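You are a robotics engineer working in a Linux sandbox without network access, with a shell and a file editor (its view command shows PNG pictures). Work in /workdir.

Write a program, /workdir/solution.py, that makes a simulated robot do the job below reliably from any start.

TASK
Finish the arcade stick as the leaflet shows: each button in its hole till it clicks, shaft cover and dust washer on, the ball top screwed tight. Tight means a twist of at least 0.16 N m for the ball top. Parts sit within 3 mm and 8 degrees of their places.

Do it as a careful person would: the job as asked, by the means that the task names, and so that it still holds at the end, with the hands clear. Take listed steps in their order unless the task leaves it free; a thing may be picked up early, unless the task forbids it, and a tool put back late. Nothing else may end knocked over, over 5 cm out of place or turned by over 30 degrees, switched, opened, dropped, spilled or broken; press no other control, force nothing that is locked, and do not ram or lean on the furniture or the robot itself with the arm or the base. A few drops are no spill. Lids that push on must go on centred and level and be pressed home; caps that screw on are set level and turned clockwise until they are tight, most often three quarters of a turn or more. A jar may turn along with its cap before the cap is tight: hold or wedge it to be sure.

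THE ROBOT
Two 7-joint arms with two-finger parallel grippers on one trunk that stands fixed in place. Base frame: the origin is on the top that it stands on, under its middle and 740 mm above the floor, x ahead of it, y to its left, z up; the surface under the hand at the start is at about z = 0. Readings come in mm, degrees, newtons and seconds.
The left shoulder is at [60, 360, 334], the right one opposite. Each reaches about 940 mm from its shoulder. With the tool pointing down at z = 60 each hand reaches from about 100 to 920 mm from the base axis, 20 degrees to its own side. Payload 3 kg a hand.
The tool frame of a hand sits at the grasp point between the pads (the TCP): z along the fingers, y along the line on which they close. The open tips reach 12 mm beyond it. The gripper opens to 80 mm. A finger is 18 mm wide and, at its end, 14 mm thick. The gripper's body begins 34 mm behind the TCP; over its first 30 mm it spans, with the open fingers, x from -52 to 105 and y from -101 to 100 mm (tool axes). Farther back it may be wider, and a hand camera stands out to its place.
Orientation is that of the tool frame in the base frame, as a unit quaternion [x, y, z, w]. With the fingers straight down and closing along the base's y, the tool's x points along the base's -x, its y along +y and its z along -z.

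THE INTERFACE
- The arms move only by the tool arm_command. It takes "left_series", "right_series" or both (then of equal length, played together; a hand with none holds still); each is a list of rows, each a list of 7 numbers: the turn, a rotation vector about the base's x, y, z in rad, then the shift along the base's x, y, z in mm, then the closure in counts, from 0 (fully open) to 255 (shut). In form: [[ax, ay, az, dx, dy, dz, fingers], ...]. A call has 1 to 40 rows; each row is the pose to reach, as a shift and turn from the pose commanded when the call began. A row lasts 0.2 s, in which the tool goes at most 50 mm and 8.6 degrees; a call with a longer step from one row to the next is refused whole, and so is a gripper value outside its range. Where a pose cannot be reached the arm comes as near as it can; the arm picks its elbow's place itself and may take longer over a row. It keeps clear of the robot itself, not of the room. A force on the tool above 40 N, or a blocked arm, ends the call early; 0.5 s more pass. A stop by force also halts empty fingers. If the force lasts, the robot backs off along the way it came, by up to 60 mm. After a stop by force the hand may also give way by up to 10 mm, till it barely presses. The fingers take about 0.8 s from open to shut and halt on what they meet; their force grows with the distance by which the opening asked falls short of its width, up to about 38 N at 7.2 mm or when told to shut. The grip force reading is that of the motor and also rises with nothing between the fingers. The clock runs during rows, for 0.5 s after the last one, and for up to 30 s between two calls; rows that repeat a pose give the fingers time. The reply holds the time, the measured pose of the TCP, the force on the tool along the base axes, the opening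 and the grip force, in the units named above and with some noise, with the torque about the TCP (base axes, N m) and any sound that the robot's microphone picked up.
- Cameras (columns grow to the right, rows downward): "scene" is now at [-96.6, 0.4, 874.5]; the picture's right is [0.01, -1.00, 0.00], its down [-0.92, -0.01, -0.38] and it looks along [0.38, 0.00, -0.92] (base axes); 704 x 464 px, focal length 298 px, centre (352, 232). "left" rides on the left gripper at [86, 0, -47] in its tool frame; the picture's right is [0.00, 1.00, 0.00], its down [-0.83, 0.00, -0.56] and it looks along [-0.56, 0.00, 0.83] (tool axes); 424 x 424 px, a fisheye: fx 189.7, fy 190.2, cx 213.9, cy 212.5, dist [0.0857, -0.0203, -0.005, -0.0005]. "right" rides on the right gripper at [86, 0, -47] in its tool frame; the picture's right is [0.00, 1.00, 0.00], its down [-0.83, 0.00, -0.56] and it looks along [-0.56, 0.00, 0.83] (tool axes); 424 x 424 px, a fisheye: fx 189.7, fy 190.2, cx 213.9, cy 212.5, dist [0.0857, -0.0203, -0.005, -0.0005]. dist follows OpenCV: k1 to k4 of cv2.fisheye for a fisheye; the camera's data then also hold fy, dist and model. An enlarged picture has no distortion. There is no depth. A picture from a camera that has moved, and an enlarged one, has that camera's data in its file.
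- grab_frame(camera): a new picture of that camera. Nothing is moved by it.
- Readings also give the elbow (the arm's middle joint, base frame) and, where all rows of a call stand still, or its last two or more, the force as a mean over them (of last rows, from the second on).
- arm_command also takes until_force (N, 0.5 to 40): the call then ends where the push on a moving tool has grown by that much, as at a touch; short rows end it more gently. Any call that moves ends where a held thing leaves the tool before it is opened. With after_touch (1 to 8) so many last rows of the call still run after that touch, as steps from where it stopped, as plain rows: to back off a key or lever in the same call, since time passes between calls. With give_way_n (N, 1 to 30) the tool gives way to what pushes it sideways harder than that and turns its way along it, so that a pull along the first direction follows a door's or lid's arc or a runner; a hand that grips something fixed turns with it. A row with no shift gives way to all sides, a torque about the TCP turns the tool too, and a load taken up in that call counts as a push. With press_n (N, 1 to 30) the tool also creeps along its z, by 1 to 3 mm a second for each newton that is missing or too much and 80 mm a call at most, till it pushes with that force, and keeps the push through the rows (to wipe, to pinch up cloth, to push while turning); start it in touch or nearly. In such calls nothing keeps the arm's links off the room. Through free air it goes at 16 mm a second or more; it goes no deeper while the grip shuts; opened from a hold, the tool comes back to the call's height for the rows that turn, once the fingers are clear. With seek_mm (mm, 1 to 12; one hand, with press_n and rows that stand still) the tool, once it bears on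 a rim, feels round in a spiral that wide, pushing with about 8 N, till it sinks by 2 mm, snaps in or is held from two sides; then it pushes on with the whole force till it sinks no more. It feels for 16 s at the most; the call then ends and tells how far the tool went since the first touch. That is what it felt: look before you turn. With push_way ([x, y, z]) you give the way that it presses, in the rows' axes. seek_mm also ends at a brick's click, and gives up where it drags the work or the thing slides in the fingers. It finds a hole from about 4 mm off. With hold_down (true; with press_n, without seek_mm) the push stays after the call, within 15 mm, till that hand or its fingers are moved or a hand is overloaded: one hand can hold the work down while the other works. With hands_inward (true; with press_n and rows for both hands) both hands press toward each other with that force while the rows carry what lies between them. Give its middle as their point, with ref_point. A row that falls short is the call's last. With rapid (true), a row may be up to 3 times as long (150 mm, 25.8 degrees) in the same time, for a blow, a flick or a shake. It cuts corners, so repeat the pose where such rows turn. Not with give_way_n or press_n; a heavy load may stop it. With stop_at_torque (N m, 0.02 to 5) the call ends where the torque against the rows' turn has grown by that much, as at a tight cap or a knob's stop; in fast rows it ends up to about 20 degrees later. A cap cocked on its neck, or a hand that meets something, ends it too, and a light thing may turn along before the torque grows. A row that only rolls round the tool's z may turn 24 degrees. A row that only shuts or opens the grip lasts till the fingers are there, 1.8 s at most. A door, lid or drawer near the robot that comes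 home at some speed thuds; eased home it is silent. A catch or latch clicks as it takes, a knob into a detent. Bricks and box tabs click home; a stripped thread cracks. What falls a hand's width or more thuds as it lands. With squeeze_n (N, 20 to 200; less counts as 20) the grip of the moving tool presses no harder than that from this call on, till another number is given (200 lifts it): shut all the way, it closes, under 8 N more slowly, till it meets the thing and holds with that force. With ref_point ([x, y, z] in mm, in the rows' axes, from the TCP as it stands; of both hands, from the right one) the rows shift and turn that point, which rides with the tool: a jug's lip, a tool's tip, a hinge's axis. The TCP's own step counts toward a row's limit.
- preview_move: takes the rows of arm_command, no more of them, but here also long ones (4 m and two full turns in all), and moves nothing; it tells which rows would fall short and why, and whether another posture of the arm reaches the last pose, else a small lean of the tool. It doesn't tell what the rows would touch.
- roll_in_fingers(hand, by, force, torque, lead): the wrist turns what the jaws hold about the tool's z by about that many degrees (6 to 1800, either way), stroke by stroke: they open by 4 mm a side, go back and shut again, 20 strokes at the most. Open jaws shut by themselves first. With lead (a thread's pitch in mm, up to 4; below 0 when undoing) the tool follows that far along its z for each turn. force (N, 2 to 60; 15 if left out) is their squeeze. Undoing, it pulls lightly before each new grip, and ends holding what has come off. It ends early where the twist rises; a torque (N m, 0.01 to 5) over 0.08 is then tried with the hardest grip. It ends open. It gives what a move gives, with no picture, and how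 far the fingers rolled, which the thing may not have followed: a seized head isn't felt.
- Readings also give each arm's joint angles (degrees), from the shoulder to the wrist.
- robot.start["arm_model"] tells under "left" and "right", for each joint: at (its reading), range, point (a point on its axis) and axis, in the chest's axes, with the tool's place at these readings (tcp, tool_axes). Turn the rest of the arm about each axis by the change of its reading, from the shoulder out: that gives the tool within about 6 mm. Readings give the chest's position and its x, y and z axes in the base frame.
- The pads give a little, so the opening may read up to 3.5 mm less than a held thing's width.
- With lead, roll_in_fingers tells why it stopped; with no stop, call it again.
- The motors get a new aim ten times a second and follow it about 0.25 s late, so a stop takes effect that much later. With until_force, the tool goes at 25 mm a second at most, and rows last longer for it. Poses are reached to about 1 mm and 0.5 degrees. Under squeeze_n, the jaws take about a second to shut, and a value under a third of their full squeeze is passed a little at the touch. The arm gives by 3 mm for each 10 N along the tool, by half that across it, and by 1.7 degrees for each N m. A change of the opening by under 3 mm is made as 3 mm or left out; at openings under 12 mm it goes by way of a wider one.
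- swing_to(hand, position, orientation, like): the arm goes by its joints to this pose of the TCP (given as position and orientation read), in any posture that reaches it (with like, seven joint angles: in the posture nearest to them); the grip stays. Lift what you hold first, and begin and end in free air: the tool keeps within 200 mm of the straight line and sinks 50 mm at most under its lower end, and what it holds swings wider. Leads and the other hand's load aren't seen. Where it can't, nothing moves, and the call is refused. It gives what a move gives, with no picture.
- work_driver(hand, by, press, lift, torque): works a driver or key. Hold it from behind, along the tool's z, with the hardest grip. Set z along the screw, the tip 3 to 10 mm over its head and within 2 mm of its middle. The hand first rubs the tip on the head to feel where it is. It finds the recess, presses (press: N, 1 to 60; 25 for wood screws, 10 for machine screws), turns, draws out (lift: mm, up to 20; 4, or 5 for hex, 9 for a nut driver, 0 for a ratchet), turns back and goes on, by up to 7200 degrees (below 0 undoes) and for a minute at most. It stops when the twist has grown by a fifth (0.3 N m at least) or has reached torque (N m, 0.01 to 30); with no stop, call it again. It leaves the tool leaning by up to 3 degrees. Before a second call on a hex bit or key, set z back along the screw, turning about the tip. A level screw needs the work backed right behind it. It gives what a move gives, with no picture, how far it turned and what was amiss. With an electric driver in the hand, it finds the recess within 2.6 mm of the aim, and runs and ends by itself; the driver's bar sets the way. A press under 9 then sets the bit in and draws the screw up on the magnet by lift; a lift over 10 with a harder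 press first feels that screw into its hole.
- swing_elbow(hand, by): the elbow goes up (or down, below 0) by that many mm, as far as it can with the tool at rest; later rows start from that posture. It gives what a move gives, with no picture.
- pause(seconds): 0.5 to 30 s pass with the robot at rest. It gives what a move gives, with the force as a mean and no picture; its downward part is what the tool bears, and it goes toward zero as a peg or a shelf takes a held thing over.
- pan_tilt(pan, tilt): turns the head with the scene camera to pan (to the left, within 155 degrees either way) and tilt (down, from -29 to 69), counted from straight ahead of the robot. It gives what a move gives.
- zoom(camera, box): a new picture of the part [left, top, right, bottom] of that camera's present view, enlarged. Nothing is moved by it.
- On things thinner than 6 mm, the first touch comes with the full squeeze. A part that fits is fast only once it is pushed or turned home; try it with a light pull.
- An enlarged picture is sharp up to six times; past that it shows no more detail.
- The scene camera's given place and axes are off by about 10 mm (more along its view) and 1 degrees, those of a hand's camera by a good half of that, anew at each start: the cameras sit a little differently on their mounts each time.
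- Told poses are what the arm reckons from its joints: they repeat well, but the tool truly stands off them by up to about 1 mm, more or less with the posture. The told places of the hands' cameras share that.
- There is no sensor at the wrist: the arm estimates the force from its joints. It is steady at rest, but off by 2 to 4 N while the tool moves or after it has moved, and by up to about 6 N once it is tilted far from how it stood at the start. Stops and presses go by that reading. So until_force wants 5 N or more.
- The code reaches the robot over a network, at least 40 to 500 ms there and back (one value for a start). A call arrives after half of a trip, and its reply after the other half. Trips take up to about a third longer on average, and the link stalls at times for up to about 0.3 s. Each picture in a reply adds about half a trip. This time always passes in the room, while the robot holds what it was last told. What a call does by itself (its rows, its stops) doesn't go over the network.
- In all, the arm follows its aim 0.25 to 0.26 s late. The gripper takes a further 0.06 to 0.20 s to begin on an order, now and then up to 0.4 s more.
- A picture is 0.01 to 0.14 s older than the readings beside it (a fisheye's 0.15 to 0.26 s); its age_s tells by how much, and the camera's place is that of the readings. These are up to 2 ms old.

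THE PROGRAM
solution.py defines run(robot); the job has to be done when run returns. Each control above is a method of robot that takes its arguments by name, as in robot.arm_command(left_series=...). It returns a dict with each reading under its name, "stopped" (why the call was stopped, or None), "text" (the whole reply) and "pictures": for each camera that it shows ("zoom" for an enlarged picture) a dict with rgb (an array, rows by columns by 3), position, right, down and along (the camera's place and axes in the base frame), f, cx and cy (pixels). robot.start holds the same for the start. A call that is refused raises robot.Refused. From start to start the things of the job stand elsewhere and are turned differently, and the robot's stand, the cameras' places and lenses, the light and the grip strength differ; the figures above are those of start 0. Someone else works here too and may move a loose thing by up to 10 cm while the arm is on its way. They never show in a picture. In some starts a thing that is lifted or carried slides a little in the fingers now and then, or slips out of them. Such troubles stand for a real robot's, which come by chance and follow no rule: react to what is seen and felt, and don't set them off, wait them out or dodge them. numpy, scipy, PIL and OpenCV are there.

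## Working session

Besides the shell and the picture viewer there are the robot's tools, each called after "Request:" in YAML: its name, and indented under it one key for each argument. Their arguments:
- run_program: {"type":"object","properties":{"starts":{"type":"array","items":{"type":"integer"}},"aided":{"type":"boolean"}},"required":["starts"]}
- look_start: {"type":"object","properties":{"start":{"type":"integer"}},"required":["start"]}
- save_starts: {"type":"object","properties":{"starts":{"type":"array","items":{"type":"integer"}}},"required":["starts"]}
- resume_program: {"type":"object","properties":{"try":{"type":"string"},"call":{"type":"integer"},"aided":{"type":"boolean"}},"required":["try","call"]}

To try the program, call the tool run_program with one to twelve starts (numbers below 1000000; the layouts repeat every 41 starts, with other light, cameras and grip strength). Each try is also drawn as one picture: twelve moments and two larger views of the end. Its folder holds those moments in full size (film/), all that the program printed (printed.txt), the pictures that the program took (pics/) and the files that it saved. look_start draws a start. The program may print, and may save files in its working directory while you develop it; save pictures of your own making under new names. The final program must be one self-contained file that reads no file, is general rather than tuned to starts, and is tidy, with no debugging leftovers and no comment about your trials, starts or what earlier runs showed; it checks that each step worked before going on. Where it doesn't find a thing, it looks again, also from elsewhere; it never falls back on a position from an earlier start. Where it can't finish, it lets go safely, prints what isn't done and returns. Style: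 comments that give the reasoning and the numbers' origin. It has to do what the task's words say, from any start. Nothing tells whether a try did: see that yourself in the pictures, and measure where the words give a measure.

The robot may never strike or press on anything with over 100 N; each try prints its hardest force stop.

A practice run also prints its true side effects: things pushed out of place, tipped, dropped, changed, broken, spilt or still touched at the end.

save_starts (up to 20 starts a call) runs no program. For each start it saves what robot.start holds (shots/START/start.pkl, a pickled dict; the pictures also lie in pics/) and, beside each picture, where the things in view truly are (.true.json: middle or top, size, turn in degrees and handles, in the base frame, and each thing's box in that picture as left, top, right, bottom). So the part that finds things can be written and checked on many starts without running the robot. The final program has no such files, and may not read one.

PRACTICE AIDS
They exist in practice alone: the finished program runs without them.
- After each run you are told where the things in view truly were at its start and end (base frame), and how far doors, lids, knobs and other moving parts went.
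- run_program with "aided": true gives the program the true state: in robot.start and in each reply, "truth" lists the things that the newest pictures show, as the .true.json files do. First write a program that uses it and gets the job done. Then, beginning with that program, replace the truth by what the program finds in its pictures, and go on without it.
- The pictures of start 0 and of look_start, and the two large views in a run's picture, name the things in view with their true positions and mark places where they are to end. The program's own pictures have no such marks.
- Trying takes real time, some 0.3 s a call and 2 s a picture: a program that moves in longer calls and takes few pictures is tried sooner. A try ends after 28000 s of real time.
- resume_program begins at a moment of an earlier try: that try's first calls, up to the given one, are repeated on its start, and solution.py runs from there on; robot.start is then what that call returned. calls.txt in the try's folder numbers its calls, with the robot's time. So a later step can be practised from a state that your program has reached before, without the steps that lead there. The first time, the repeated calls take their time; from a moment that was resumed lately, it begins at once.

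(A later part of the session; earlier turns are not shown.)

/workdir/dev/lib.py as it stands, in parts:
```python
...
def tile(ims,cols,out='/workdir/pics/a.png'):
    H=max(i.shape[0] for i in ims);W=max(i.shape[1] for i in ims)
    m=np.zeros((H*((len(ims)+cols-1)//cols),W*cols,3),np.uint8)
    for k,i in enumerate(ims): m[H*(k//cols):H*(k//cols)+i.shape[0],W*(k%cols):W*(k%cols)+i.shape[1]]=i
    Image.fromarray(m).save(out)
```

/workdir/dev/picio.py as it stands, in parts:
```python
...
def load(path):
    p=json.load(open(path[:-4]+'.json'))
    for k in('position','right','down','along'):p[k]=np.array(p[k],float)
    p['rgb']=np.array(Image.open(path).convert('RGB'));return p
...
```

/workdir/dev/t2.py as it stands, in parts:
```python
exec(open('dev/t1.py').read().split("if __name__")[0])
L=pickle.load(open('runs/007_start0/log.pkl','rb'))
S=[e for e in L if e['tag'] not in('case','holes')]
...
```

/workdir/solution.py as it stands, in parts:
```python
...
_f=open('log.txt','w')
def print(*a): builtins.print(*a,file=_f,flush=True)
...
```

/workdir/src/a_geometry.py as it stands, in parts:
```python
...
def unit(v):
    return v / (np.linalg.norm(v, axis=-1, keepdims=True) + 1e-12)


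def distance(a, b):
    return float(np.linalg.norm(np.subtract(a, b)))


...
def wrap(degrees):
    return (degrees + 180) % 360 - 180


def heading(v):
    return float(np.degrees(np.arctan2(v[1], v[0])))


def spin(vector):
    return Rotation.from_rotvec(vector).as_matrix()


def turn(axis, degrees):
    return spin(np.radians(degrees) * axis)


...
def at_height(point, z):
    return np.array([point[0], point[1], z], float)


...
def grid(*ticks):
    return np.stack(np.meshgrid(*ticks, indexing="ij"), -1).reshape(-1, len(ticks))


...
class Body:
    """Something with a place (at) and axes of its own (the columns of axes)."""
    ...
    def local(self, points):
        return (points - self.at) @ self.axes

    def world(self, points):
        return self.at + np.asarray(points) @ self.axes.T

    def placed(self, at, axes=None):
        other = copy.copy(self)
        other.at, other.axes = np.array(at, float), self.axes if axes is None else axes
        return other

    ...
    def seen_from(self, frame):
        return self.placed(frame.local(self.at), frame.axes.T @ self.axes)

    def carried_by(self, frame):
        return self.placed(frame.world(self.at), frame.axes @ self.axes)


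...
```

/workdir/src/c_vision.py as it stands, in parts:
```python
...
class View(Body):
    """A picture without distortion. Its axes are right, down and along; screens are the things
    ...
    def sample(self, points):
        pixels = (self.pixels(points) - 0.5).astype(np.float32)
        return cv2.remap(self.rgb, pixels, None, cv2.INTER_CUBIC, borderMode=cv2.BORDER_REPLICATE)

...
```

View /workdir/pics/a.png

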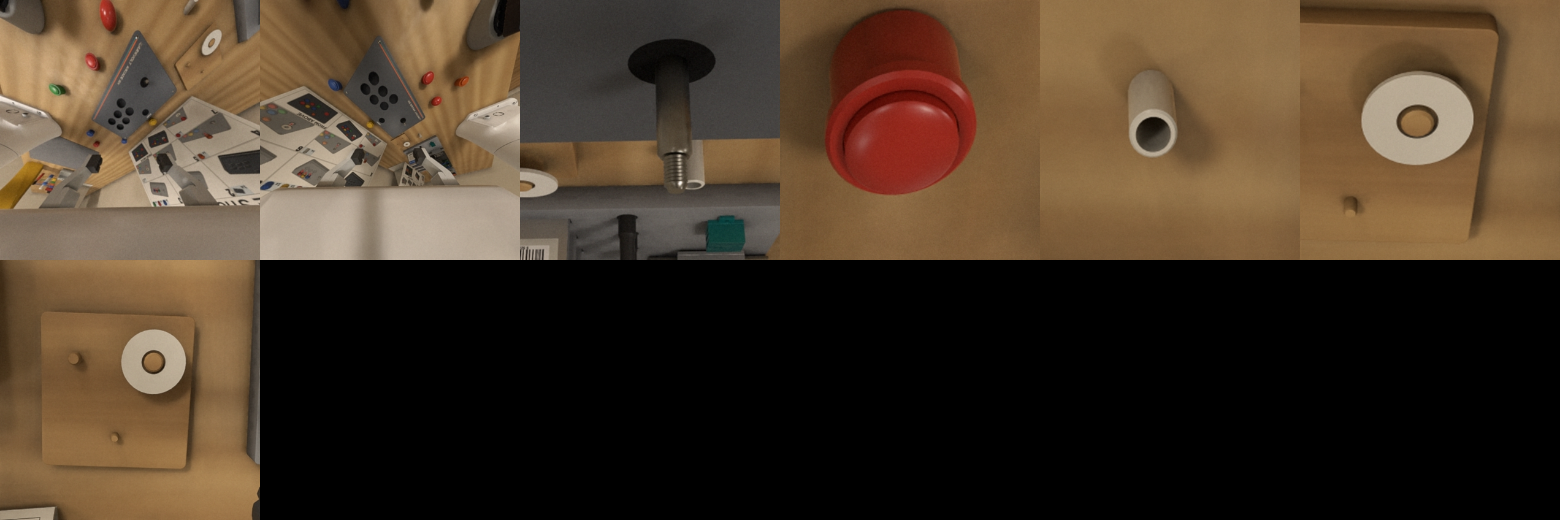

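```bash
cd /workdir; cat > src/d_arms.py <<'E'


# ---------------------------------------------------------------------------- cameras and arms

def told_place(picture):
    axes = np.column_stack([picture["right"], picture["down"], picture["along"]])
    return Body(picture["position"], Rotation.from_matrix(axes).as_matrix())


class Camera:
    """error is how the camera truly stands from its told place: a shift and a turn, own axes."""

    def __init__(self, robot, name):
        self.robot, self.name, self.error = robot, name, np.zeros(6)
        self.lens = robot.start["pictures"][name]
        self.size = np.array(self.lens["rgb"].shape[1::-1], float)
        self.told = told_place(self.lens)

    def true_place(self, told):
        return Body(self.error[:3], spin(self.error[3:])).carried_by(told)

    def pixels(self, place, points):
        lens, p = self.lens, place.local(points)
        flat = p[:, :2] / np.maximum(p[:, 2:], 1)
        if lens.get("model") == "fisheye":
            r = np.linalg.norm(flat, axis=1, keepdims=True) + 1e-9
            t = np.arctan(r)
            flat *= t * (1 + sum(k * t ** (2 * n + 2) for n, k in enumerate(lens["dist"]))) / r
        return flat * lens["f"] + [lens["cx"], lens["cy"]]

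    def zoom(self, points):
        """An enlarged picture that holds these points."""
        pixels = self.pixels(self.true_place(self.told), points)
        low, high = np.clip([pixels.min(0), pixels.max(0)], 0, self.size)
        half = self.size / 2 * np.clip(((high - low) / self.size).max(), 1 / 6, 0.99)
        middle = np.clip((low + high) / 2, half + 1, self.size - half - 1)
        box = np.r_[middle - half, middle + half].tolist()
        picture = self.robot.zoom(camera=self.name, box=box)["pictures"]["zoom"]
        self.told = told_place(picture)
        place = self.true_place(self.told)
        rgb = cv2.GaussianBlur(picture["rgb"].astype(np.float32), (0, 0), 0.7)
        return View(rgb, place.at, place.axes, picture["f"], (picture["cx"], picture["cy"]))


class Pose(Body):
    """A place of the tool. At yaw 0 and pitch 0 it points down with its camera toward the robot;
    a pitch below 0 leans it toward the camera's side. The jaws always close level."""

    def __init__(self, at, yaw, pitch=0.):
        super().__init__(at, turn(UP, yaw) @ np.diag([-1., 1., -1.]) @ turn(EY, pitch))
        self.yaw, self.pitch = float(yaw), float(pitch)

    def raised(self, by):
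        return self.placed(self.at + by * UP)

    def toward(self, other, share):
        return Pose(self.at + share * (other.at - self.at),
                    self.yaw + share * (other.yaw - self.yaw),
                    self.pitch + share * (other.pitch - self.pitch))

    def steps_to(self, other, length, degrees):
        """How many steps of that length or turn it is to the other pose."""
        return max(distance(self.at, other.at) / length,
                   np.hypot(other.yaw - self.yaw, other.pitch - self.pitch) / degrees)


def finger_boxes(opening):
    """Pads and shanks in the tool's frame, as measured in pictures."""
    y = opening / 2
    return [box for s in (-1, 1) for box in (Box((-9, 9), (s * y, s * (y + 15)), (-6, 12)),
                                             Box((-10.5, 10.5), (s * y, s * (y + 26)), (-34, -6)))]


# The rest of the hand, likewise: its bar, the lug on its back, the camera and its stalk.
HAND_BOXES = [Box((-21, 21), (-104, 101), (-70, -34)), Box((-31, 31), (-104, 101), (-105, -70)),
              Box((-52, -31), (-17, 17), (-87, -47)), Box((72, 110), (-15, 15), (-88, -47)),
              Box((30, 72), (-15, 15), (-110, -80))]


class Arm:
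    def __init__(self, robot, side):
        self.robot, self.side, self.sign = robot, side, 1 if side == "left" else -1
        self.shoulder = np.array([60., 360. * self.sign, 334.])
        # Parked here it hides nothing from the scene camera and is out of the other's way.
        self.home = Pose([330, 660 * self.sign, 400], 20 * self.sign)
        self.pose, self.camera, self.closure = Pose(np.zeros(3), 0), Camera(robot, side), 0
        self.mount = self.camera.told.seen_from(self.told_tool(robot.start))
        self.held = None  # the part in the fingers, in the tool's frame
        self.read(robot.start)

    def told_tool(self, reply):
        axes = Rotation.from_quat(reply[f"{self.side}_orientation"]).as_matrix()
        return Body(reply[f"{self.side}_position"], axes)

    def note(self, tool):
        self.tool = tool
        self.camera.told = self.mount.carried_by(tool)
        yaw = self.pose.yaw + wrap(heading(tool.axes[:, 1]) - 90 - self.pose.yaw)
        along = Pose(tool.at, yaw).axes.T @ tool.axes[:, 2]
        self.pose = Pose(tool.at, yaw, np.degrees(np.arctan2(along[0], along[2])))

    def read(self, reply):
        """Takes in a reply; tells whether the call ran through."""
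        self.note(self.told_tool(reply))
        self.text, self.opening = reply["text"], reply[f"{self.side}_gripper_width"]
        self.force = np.array(reply[f"{self.side}_force"])
        return not reply["stopped"] and "out of reach" not in self.text

    def rows(self, poses, start):
        return [[*Rotation.from_matrix(pose.axes @ start.axes.T).as_rotvec().tolist(),
                 *(pose.at - start.at).tolist(), self.closure] for pose in poses]

    def command(self, rows, **options):
        return self.read(self.robot.arm_command(**{f"{self.side}_series": rows}, **options))

    def stay(self, count=1, **options):
        return self.command([[0., 0., 0., 0., 0., 0., self.closure]] * count, **options)

    def go(self, *path, pace=45., **options):
        """Along straight lines through these poses, easing in and out of each, at pace mm a row.
        Rows count from the measured pose, which also takes out any standing error."""
        poses = []
        for start, end in zip([self.pose, *path], path):
            steps = start.steps_to(end, pace, 7.5)
            ramp = 0.35 if pace > 5 else 1.
            speeds = np.array([1.])
            while speeds.sum() < steps or speeds[0] > ramp:
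                count = np.arange(1, len(speeds) + 2)
                speeds = np.minimum(1, ramp * np.minimum(count, count[::-1]))
            poses += [start.toward(end, share) for share in speeds.cumsum() / speeds.sum()]
        poses.append(poses[-1])  # time to settle
        start = self.tool
        for first in range(0, len(poses), 40):
            if not self.command(self.rows(poses[first:first + 40], start), **options):
                return False
            start = poses[first:first + 40][-1]
        return True

    def reaches(self, *path):
        poses = []
        for start, end in zip([self.pose, *path], path):
            count = int(start.steps_to(end, 400, 30)) + 1
            poses += [start.toward(end, (k + 1) / count) for k in range(count)]
        reply = self.robot.preview_move(**{f"{self.side}_series": self.rows(poses, self.tool)})
        return "every row is in reach" in reply["text"]

    def set_jaws(self, opening, **options):
        self.closure = int(round(255 * (1 - opening / 80)))
        self.stay(**options)

    def look(self, points):
        """An enlarged picture of these points, with the own hand as what may hide them."""
        view = self.camera.zoom(np.asarray(points))
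        axes = self.camera.told.axes @ self.mount.axes.T
        self.note(Body(self.camera.told.at - axes @ self.mount.at, axes))
        view.screens = self.screens()
        return view

    def screens(self):
        return [box.carried_by(self.tool) for box in finger_boxes(self.opening) + HAND_BOXES[:1]]

    def eye(self, pose):
        """The true place of the camera, were the tool at this pose."""
        return self.camera.true_place(self.mount.carried_by(pose))

    def unwound(self, at, yaw):
        """The turn of this yaw that the last joint can take: its range of 328 degrees lies about
        the arm's own heading, 45 degrees inward."""
        middle = heading(at - self.shoulder) - 45 * self.sign
        return middle + wrap(yaw - middle)


def around(point, radius):
    """Points that frame a ball of this radius, for a picture."""
    return point + radius * unit(grid(*[(-1., 0., 1.)] * 3))
E
python3 - <<'E'
exec(open('/workdir/dev/lib.py').read())
class R: pass
for s in range(0,20,3):
    r=R();r.start=pickle.load(open(f'/workdir/shots/{s}/start.pkl','rb'))
    for side in('left','right'):
        a=Arm(r,side);print(s,side,a.mount.at,a.mount.axes[:,2],a.camera.lens['f'],a.pose.yaw,end=' | ')
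    print()
E
cat > dev/hook.py <<'E'


# ---- development only
import builtins as _b, pickle as _pk, time as _t, traceback as _tb
np.set_printoptions(precision=2,suppress=True,linewidth=200)
_log=open('log.txt','w')
def log(*a): _b.print(*a,file=_log,flush=True)
def _extra(r): return ' | '.join(l for l in r['text'].split('\n') if not l.startswith(('left_','right_','time_s','chest','head','stops so')))
class Proxy:
    def __init__(s,robot):
        s._r=robot;s.start=robot.start;s.Refused=robot.Refused;s._f=open('calls.pkl','wb');s.n=0;s.truth=robot.start.get('truth');s._dump('start',{},robot.start)
    def _dump(s,name,kw,r): _pk.dump((name,kw,dict(r)),s._f);s._f.flush()
    def __getattr__(s,name):
        def call(**kw):
            s.n+=1
            try: r=getattr(s._r,name)(**kw)
            except s.Refused as e:
                log(f'  [{s.n}] REFUSED',name,e);s._dump(name,kw,{'refused':str(e)});raise
            s._dump(name,kw,r)
            if r.get('truth'): s.truth=r['truth']
            side='left' if 'left_series' in kw or kw.get('hand')=='left' else 'right'
            o={k:v for k,v in kw.items() if 'series' not in k and k!='box'}
            if 'time_s' in r: log(f"  [{s.n}] {r['time_s']}s {name[:3]} {side[0]} {len(kw.get(side+'_series',[]))} {o or ''} at",r[side+'_position'],'f',r[side+'_force'],'tz',r[side+'_ft_torque'][2],'w',r[side+'_gripper_width'],_extra(r)[:260])
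            elif name=='preview_move': log(f'  [{s.n}] preview',side[0],_extra(r)[:150])
            else: log(f'  [{s.n}]',name,o)
            return r
        return call
E
cat > dev/build.sh <<'E'
#!/bin/bash
# usage: build.sh [extra files...]  -> solution.py = src + extras
cd /workdir; cat src/*.py "$@" > solution.py; python3 -m py_compile solution.py && wc -l solution.py
E
chmod +x dev/build.sh
cat > dev/x1.py <<'E'
def run(robot):
    robot=Proxy(robot)
    L,R=Arm(robot,'left'),Arm(robot,'right')
    L.camera.error=np.r_[L.mount.axes.T@[-2.1,2.29,-2.41],L.mount.axes.T@[-.0077,-.0055,.0085]]
    R.camera.error=np.r_[R.mount.axes.T@[-4.84,1.34,9.18],R.mount.axes.T@[-.0078,-.0036,.0075]]
    out=[]
    def shot(arm,at,r,tag,other=None):
        v=arm.look(around(np.array(at,float),r))
        out.append(dict(tag=tag,rgb=v.rgb.astype(np.uint8),at=v.at,axes=v.axes,f=v.f,c=v.centre,tool=(arm.tool.at,arm.tool.axes,arm.opening),other=other and (other.tool.at,other.tool.axes,other.opening)))
        _pk.dump(out,open('views.pkl','wb'))
    for a in(L,R): a.go(Pose([400,a.pose.at[1],400],0),a.home)
    # which looker poses are in reach
    for H,K in((L,R),(R,L)):
        for yaw in(60,90,120):
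            for pitch in(-90,-75,-60):
                p=Pose([330,K.sign*70,215],-K.sign*yaw,pitch)
                log(K.side,yaw,pitch,K.reaches(Pose([380,K.sign*200,300],-K.sign*yaw,0),p))
    def show(H,K,tag,off):
        hp=Pose([330,H.sign*40,200],-H.sign*90)
        H.go(Pose(at_height(H.pose.at,200),H.pose.yaw),hp)
        c=H.tool.world([0,0,off]);shot(H,c,32,tag+' own')
        for pitch,dz,d in((-60,0,130),(-90,-75,120)):
            p=Pose([0,0,0],-K.sign*90,pitch);p=p.placed(c+[0,K.sign*d,dz]-K.eye(p).at)
            log('looker',p.at,K.go(Pose([330,K.sign*200,300],-K.sign*90,-30),p) if pitch==-60 else K.go(p))
            shot(K,c,28,tag,H)
        K.go(Pose([330,K.sign*200,300],-K.sign*90,-30),K.home)
    for H,K,tag,xy,z,off,w,yaw in((R,L,'large',(421,-183),30,16,45,0),(R,L,'small',(84,91),30,16,40,180),(L,R,'ball',(170,98),19,3.5,47,-90),(L,R,'cover',(296,224),27,13.5,25,-180)):
        H.set_jaws(w)
        g=Pose([*xy,z],yaw)
        H.go(Pose([380,0,250],yaw),g.raised(200),g.raised(60));shot(H,[*xy,14],40,tag+' hover')
        H.go(g,pace=6,until_force=8);shot(H,[*xy,14],32,tag+' open');H.set_jaws(0);shot(H,[*xy,14],32,tag+' shut')
        show(H,K,tag,off)
        H.go(g.raised(170),g.raised(10));H.go(g,pace=2,until_force=8);H.set_jaws(w);H.go(g.raised(200),Pose([380,0,250],yaw),H.home)
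E
dev/build.sh dev/hook.py dev/x1.py
```

```text
0 left [ 85.2   0.  -47.3] [-0.56  0.    0.83] 189.7 0.0 | 0 right [ 85.9   0.1 -47.5] [-0.56 -0.    0.83] 189.7 0.0 | 
3 left [ 86.31  -0.32 -47.27] [-0.56  0.    0.83] 189.7 0.11447692961328926 | 3 right [ 85.6    0.23 -47.6 ] [-0.56  0.    0.83] 189.7 -0.11459152082898072 | 
6 left [ 85.3   0.4 -47.3] [-0.56 -0.    0.83] 189.7 0.0 | 6 right [ 85.6  -0.2 -47.6] [-0.56 -0.    0.83] 189.7 0.0 | 
9 left [ 85.3  -0.8 -47. ] [-0.56  0.    0.83] 189.7 0.0 | 9 right [ 85.9   0.1 -47.4] [-0.56  0.    0.83] 189.7 0.0 | 
12 left [ 85.2  -0.4 -47.2] [-0.56 -0.    0.83] 189.7 0.0 | 12 right [ 86.     0.47 -47.5 ] [-0.56 -0.    0.83] 189.7 0.11459152082898072 | 
15 left [ 86.1  -0.6 -47.1] [-0.56 -0.    0.83] 189.7 0.0 | 15 right [ 85.8   0.3 -47.4] [-0.56 -0.    0.83] 189.7 0.0 | 
18 left [ 86.2   0.7 -47.2] [-0.56 -0.    0.83] 189.7 0.0 | 18 right [ 85.7  -0.1 -47.2] [-0.56  0.    0.83] 189.7 0.0 | 
688 solution.py
```

Request:
run_program:
  starts: [0]
  aided: true

```text
start 0: the program ran to its end; ended at 130 s after 93 calls; force stops 0; side effects: none; picture: runs/014_start0/film.png
truly, at the start (base frame, mm): arcade stick case middle [320.0, -15.0, 45.0], turned -90.0 degrees; shaft cover middle [296.0, 224.0, 14.0], turned -127.0 degrees; dust washer middle [387.0, 227.0, 23.0], turned -93.0 degrees; large blue button middle [421.0, -183.0, 14.0], turned 77.0 degrees; large yellow button middle [450.0, -5.0, 14.0], turned -53.0 degrees; large red button middle [310.0, -309.0, 14.0], turned 80.0 degrees; large green button middle [100.0, -134.0, 14.0], turned -18.0 degrees; large red button middle [170.0, 7.0, 14.0], turned 39.0 degrees; large blue button middle [254.0, -249.0, 14.0], turned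 54.0 degrees; small orange button middle [84.0, 91.0, 14.0], turned 175.0 degrees; ball top middle [170.0, 98.0, 16.0], turned 23.0 degrees; arcade stick leaflet middle [597.0, -45.0, 133.0], turned -87.0 degrees; hard drive middle [408.0, 317.0, 54.0], turned -90.0 degrees; hard drive middle [408.0, 355.0, 54.0], turned -90.0 degrees; hard drive middle [408.0, 393.0, 54.0], turned -90.0 degrees; hard drive middle [408.0, 431.0, 54.0], turned -90.0 degrees
truly, at the end (base frame, mm): arcade stick case middle [320.0, -15.0, 45.0], turned -90.0 degrees; shaft cover middle [296.0, 224.0, 14.0], turned -127.0 degrees; dust washer middle [387.0, 227.0, 23.0], turned -93.0 degrees; large blue button middle [421.0, -183.0, 14.0], turned 77.0 degrees; large yellow button middle [450.0, -5.0, 14.0], turned -53.0 degrees; large red button middle [310.0, -309.0, 14.0], turned 80.0 degrees; large green button middle [100.0, -134.0, 14.0], turned -18.0 degrees; large red button middle [170.0, 7.0, 14.0], turned 39.0 degrees; large blue button middle [254.0, -249.0, 14.0], turned 54.0 degrees; small orange button middle [84.0, 91.0, 14.0], turned 175.0 degrees; ball top middle [170.0, 98.0, 16.0], turned 23.0 degrees; peg board middle [408.0, 204.0, 13.0], turned -93.0 degrees; antenna middle [334.0, 311.0, 47.0], turned -90.0 degrees; arcade stick leaflet middle [597.0, -45.0, 133.0], turned -87.0 degrees; hard drive middle [408.0, 317.0, 54.0], turned -90.0 degrees; small heat sink middle [268.0, 331.0, 24.0], turned -90.0 degrees
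```

```bash
cd /workdir; grep -v "zoom" runs/014_start0/log.txt | cut -c1-210 | grep -v "preview" | awk 'NR<=50' | cut -c1-170; grep -c "out of reach" runs/014_start0/log.txt; python3 - <<'E'
exec(open('/workdir/dev/lib.py').read())
V=pickle.load(open('runs/014_start0/views.pkl','rb'))
ims=[]
for i,e in enumerate(V):
    im=cv2.resize(e['rgb'],(280,280),interpolation=cv2.INTER_AREA);cv2.putText(im,f"{i} {e['tag']}",(3,12),0,.45,(255,255,0));ims.append(im)
tile(ims,6)
E
```

```text
  [1] 4.4s arm l 19  at [329.4, 660.5, 399.8] f [0.4, 0.1, 1.6] tz 0.0 w 80.1 left joints allow a turn about the tool's z of: [240.0, -150.0]
  [2] 8.6s arm r 18  at [330.0, -660.1, 400.0] f [-2.2, 0.8, -0.8] tz -0.01 w 80.1 right joints allow a turn about the tool's z of: [150.0, -240.0]
right 60 -90 False
right 60 -75 True
right 60 -60 True
right 90 -90 True
right 90 -75 True
right 90 -60 True
right 120 -90 True
right 120 -75 True
right 120 -60 True
left 60 -90 False
left 60 -75 True
left 60 -60 True
left 90 -90 True
left 90 -75 True
left 90 -60 True
left 120 -90 True
left 120 -75 True
left 120 -60 True
  [21] 11.2s arm r 1  at [330.1, -660.0, 400.0] f [-2.1, 0.9, -0.6] tz -0.01 w 45.1 right joints allow a turn about the tool's z of: [150.0, -240.0]
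  [22] 17.9s arm r 31  at [420.4, -183.3, 89.8] f [-2.5, 1.8, -1.4] tz 0.15 w 45.1 right joints allow a turn about the tool's z of: [90.0, -280.0]
  [24] 21.6s arm r 13 {'until_force': 8} at [421.5, -183.1, 30.5] f [-3.7, 1.5, -0.3] tz 0.02 w 45.1 right joints allow a turn about the tool's z of: [140.0, -280.0]
  [26] 23.4s arm r 1  at [421.5, -183.2, 30.5] f [-3.7, 1.5, -0.3] tz 0.03 w 31.6 right joints allow a turn about the tool's z of: [140.0, -280.0]
  [28] 28.3s arm r 21  at [329.7, -39.6, 199.8] f [-3.6, 1.1, -1.6] tz -0.15 w 31.6 right joints allow a turn about the tool's z of: [200.0, -170.0]
  [30] 34.2s arm l 26  at [327.8, 5.1, 230.9] f [0.3, -0.1, 4.3] tz 0.1 w 80.1 left joints allow a turn about the tool's z of: [200.0, -260.0]
looker [327.36   5.8  230.91] True
  [32] 36.3s arm l 7  at [326.9, 30.6, 192.9] f [0.0, 0.4, 5.8] tz -0.02 w 80.1 left joints allow a turn about the tool's z of: [140.0, -230.0]
looker [327.36  30.69 191.9 ] True
  [34] 43.0s arm l 29  at [329.4, 659.9, 400.9] f [2.5, 0.5, 2.4] tz 0.01 w 80.1 left joints allow a turn about the tool's z of: [240.0, -200.0]
  [35] 47.8s arm r 21  at [421.5, -183.6, 40.0] f [-0.9, -1.3, -1.7] tz 0.11 w 31.6 right joints allow a turn about the tool's z of: [140.0, -280.0]
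  [36] 49.9s arm r 7 {'until_force': 8} at [420.8, -182.8, 30.3] f [-3.8, 1.5, 0.3] tz 0.15 w 31.6 right joints allow a turn about the tool's z of: [140.0, -290.0] | stop
  [37] 50.9s arm r 1  at [420.8, -182.8, 30.3] f [-4.0, 1.5, -0.1] tz 0.16 w 44.5 right joints allow a turn about the tool's z of: [140.0, -290.0]
  [38] 57.9s arm r 32  at [329.9, -660.1, 399.5] f [-2.0, 0.8, 0.0] tz 0.03 w 44.5 right joints allow a turn about the tool's z of: [150.0, -240.0]
  [39] 58.9s arm r 1  at [329.8, -660.1, 399.4] f [-2.0, 0.8, -0.1] tz 0.0 w 39.5 right joints allow a turn about the tool's z of: [150.0, -240.0]
  [40] 68.2s arm r 40  at [85.1, 90.9, 194.8] f [-2.2, 1.6, 0.1] tz 0.01 w 39.5 right joints allow a turn about the tool's z of: [150.0, -120.0]
  [41] 69.0s arm r 5  at [84.6, 90.9, 193.7] f [-3.8, 0.6, -0.1] tz 0.06 w 39.5 right hand out of reach, approached as far as the arm can: row 1 (row 1: the arm would mee
  [43] 72.1s arm r 40 {'until_force': 8} at [84.3, 91.0, 177.4] f [-0.6, 0.7, -1.2] tz 0.07 w 39.5 right hand out of reach, approached as far as the arm can: row 7 (row 7
  [45] 73.4s arm r 1  at [84.3, 91.0, 177.3] f [-0.6, 0.6, -1.1] tz 0.06 w 0.0 right joints allow a turn about the tool's z of: [0.0, -80.0]
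  [47] 78.3s arm r 37  at [205.7, 26.5, 199.5] f [-1.2, -0.5, 0.1] tz 0.07 w 0.0 right hand out of reach, approached as far as the arm can: row 20 (row 20: joint 2, 7 at 
  [49] 84.3s arm l 26  at [286.4, 154.6, 276.1] f [0.1, -0.8, 3.3] tz 0.1 w 80.1 left hand out of reach, approached as far as the arm can: row 21 (row 21: joint 4 at its 
looker [203.35  71.92 230.61] False
  [51] 85.2s arm l 10  at [286.2, 153.9, 276.2] f [-0.6, -0.4, 3.4] tz 0.07 w 80.1 left hand out of reach, approached as far as the arm can: row 1 (row 1: joint 4 at its 
looker [203.35  96.81 191.6 ] False
  [53] 90.8s arm l 23  at [329.4, 659.9, 400.8] f [0.5, -1.3, 1.8] tz 0.0 w 80.1 left joints allow a turn about the tool's z of: [180.0, -200.0]
  [54] 91.8s arm r 37  at [202.1, 26.9, 199.8] f [-1.1, 1.3, -1.1] tz 0.0 w 0.0 right hand out of reach, approached as far as the arm can: row 2 (row 2: joint 2, 7 at its
  [55] 92.8s arm r 40 {'until_force': 8} at [200.5, 27.7, 199.6] f [-1.4, 2.2, 0.9] tz -0.06 w 0.0 right hand out of reach, approached as far as the arm can: row 2 (row 2
  [56] 94.0s arm r 1  at [200.4, 27.7, 199.6] f [-2.2, 2.4, 1.3] tz -0.02 w 40.0 right joints allow a turn about the tool's z of: [330.0, 0.0]
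  [57] 95.0s arm r 40  at [198.0, 27.8, 199.7] f [-2.2, 0.4, 0.2] tz 0.04 w 40.0 right hand out of reach, approached as far as the arm can: row 2 (row 2: joint 2, 7 at it
  [58] 96.2s arm l 1  at [329.6, 659.6, 400.6] f [0.8, -1.9, 2.0] tz 0.02 w 47.0 left joints allow a turn about the tool's z of: [180.0, -200.0]
24
```

View /workdir/pics/a.png

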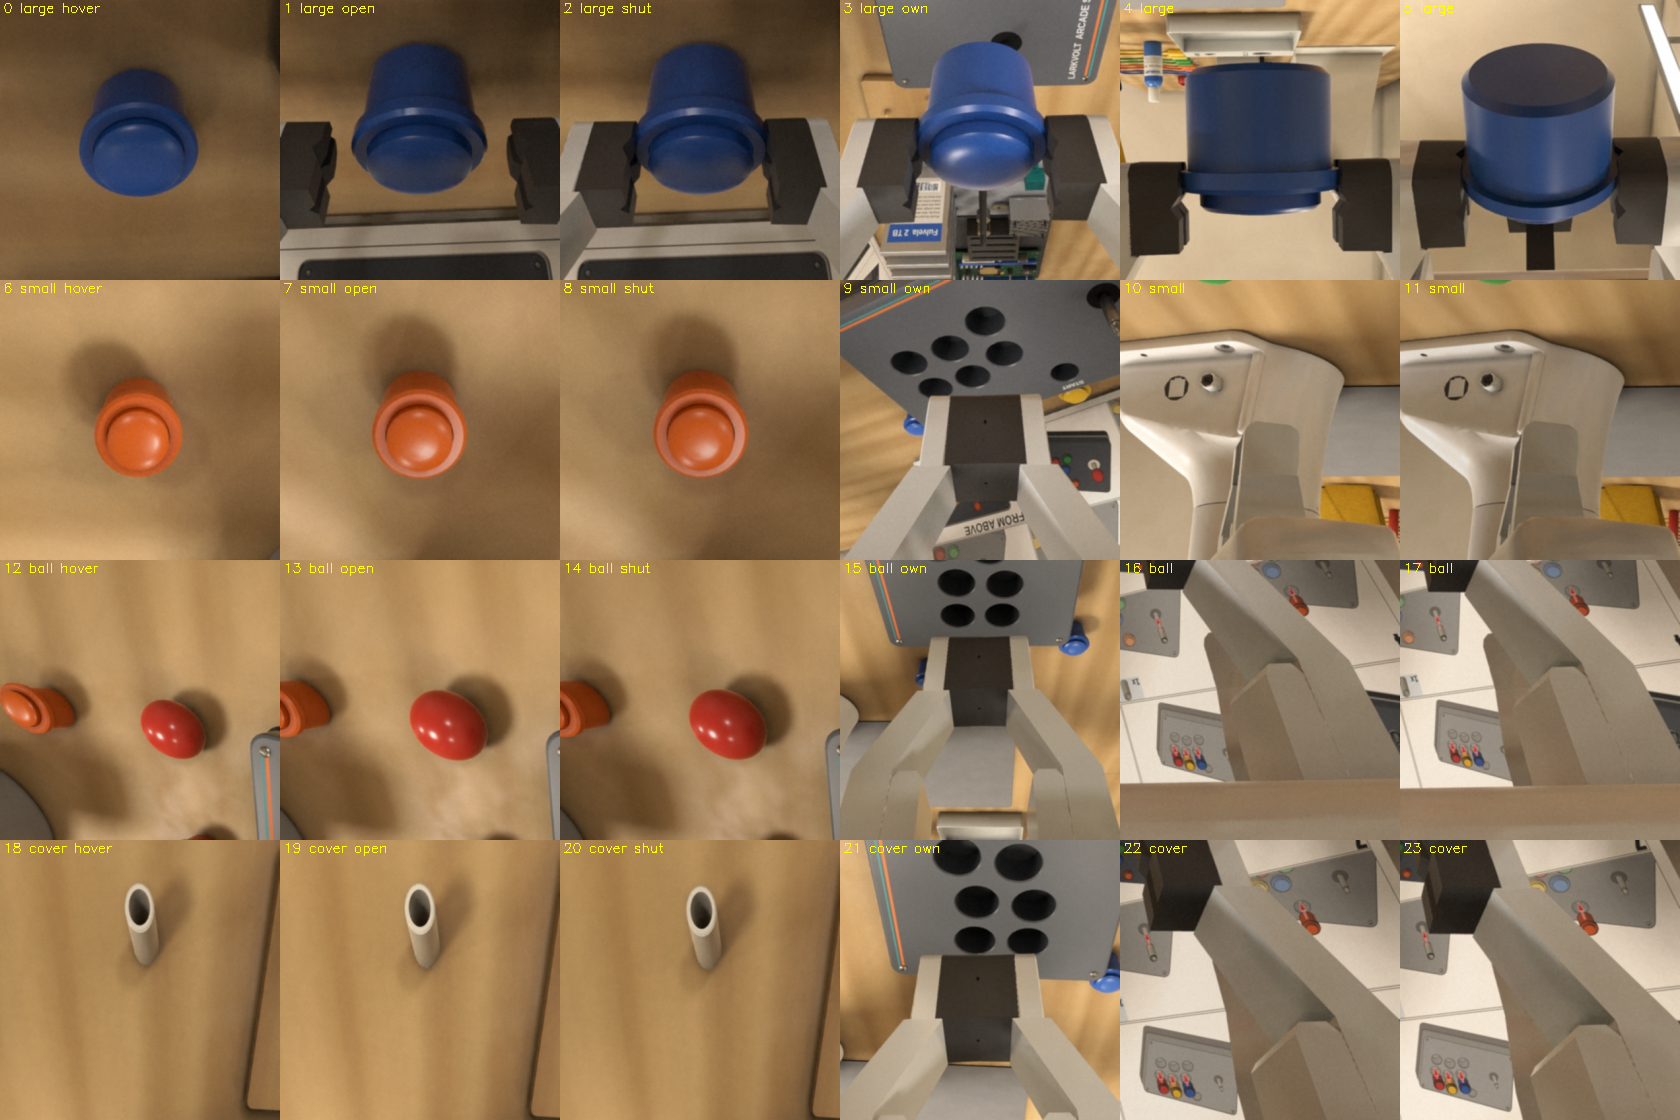

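```bash
cd /workdir; grep "\[41\]\|\[43\]\|\[47\]" runs/014_start0/log.txt | cut -c90-420; python3 - <<'E'
exec(open('/workdir/dev/lib.py').read())
L=pickle.load(open('runs/007_start0/log.pkl','rb'))
for e in L[::4]: print(e['side'],told_place(e['pic']).seen_from(Body(e['p'],e['R'])).at,end=';')
f=open('runs/014_start0/calls.pkl','rb');n=0
while n<60:
    name,kw,r=pickle.load(f);n+=1
    if n in(24,32,42,44,48): print(n-1,name,r.get('right_joint angles'))
    if n==42: print(r['text'][-500:])
V=pickle.load(open('runs/014_start0/views.pkl','rb'))
def vw(e): return View(e['rgb'].astype(np.float32),e['at'],e['axes'],e['f'],e['c'])
e=V[4];v=vw(e);T=Body(*e['other'][:2]);print(T.at,T.axes[:,2],v.at)
s=22;xs=np.arange(-20,20,1/s);zs=np.arange(-1,-33,-1/s)
X=T.at+xs[None,:,None]*EX+zs[:,None,None]*UP
im=np.clip(v.sample(X)*1.5,0,255).astype(np.uint8)
for x in range(-20,20): cv2.line(im,((x+20)*s,0),((x+20)*s,12 if x%5 else 700),(0,255,0),1)
for z in range(1,33):
    cv2.line(im,(0,(z-1)*s),(12 if z%5 else 900,(z-1)*s),(0,255,0),1);cv2.putText(im,str(z),(14,(z-1)*s+4),0,.35,(255,0,0))
tile([im,cv2.resize(np.clip(V[5]['rgb']*1.5,0,255).astype(np.uint8),(700,700))],2)
E
```

```text
d out of reach, approached as far as the arm can: row 1 (row 1: the arm would meet the robot's body; short by 33.0 mm and 0.0 degrees) | right joints allow a turn about the tool's z of: [70.0, -120.0]
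07 w 39.5 right hand out of reach, approached as far as the arm can: row 7 (row 7: the arm would meet the robot's body; short by 4.0 mm and 9.0 degrees) | right joints allow a turn about the tool's z of: [0.0, -80.0]
nd out of reach, approached as far as the arm can: row 20 (row 20: joint 2, 7 at its end (1 is at the shoulder); short by 11.0 mm and 9.0 degrees) | right joints allow a turn about the tool's z of: [330.0, 0.0]
right [ 85.9  -0.1 -47.5];right [ 85.62   0.03 -47.47];right [ 85.75   0.04 -47.21];right [ 86.2   -0.33 -47.3 ];right [ 85.79   0.03 -47.23];left [ 85.    -0.23 -47.45];left [ 86.1    0.69 -47.18];left [ 85.72   0.99 -46.98];left [ 85.43  -0.46 -46.88];left [ 85.17   0.08 -47.03];23 zoom None
31 zoom None
41 arm_command [117.8, -4.0, -31.2, 145.9, -3.4, 37.4, -90.7]
-0.48, 0.06]
right_gripper_width: 39.5
right_finger_force: 0.1
right_joint angles: [117.8, -4.0, -31.2, 145.9, -3.4, 37.4, -90.7]
right_elbow: [75.2, -297.0, 654.1]
right hand out of reach, approached as far as the arm can: row 1 (row 1: the arm would meet the robot's body; short by 33.0 mm and 0.0 degrees)
right joints allow a turn about the tool's z of: [70.0, -120.0]
chest position: [-0.0, -0.0, 333.8]
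chest axes: [[1.0, 0.0, 0.0], [0.0, 1.0, 0.0], [0.0, 0.0, 1.0]]
head pan, tilt: [0.4, 67.5]
43 arm_command [164.8, -5.2, -78.7, 145.9, -9.0, 35.7, -122.5]
47 arm_command [157.8, -98.8, -77.4, 144.8, -84.6, 104.3, -209.1]
[329.73 -39.   199.79] [-0.  0. -1.] [330.48  90.15 183.22]
```

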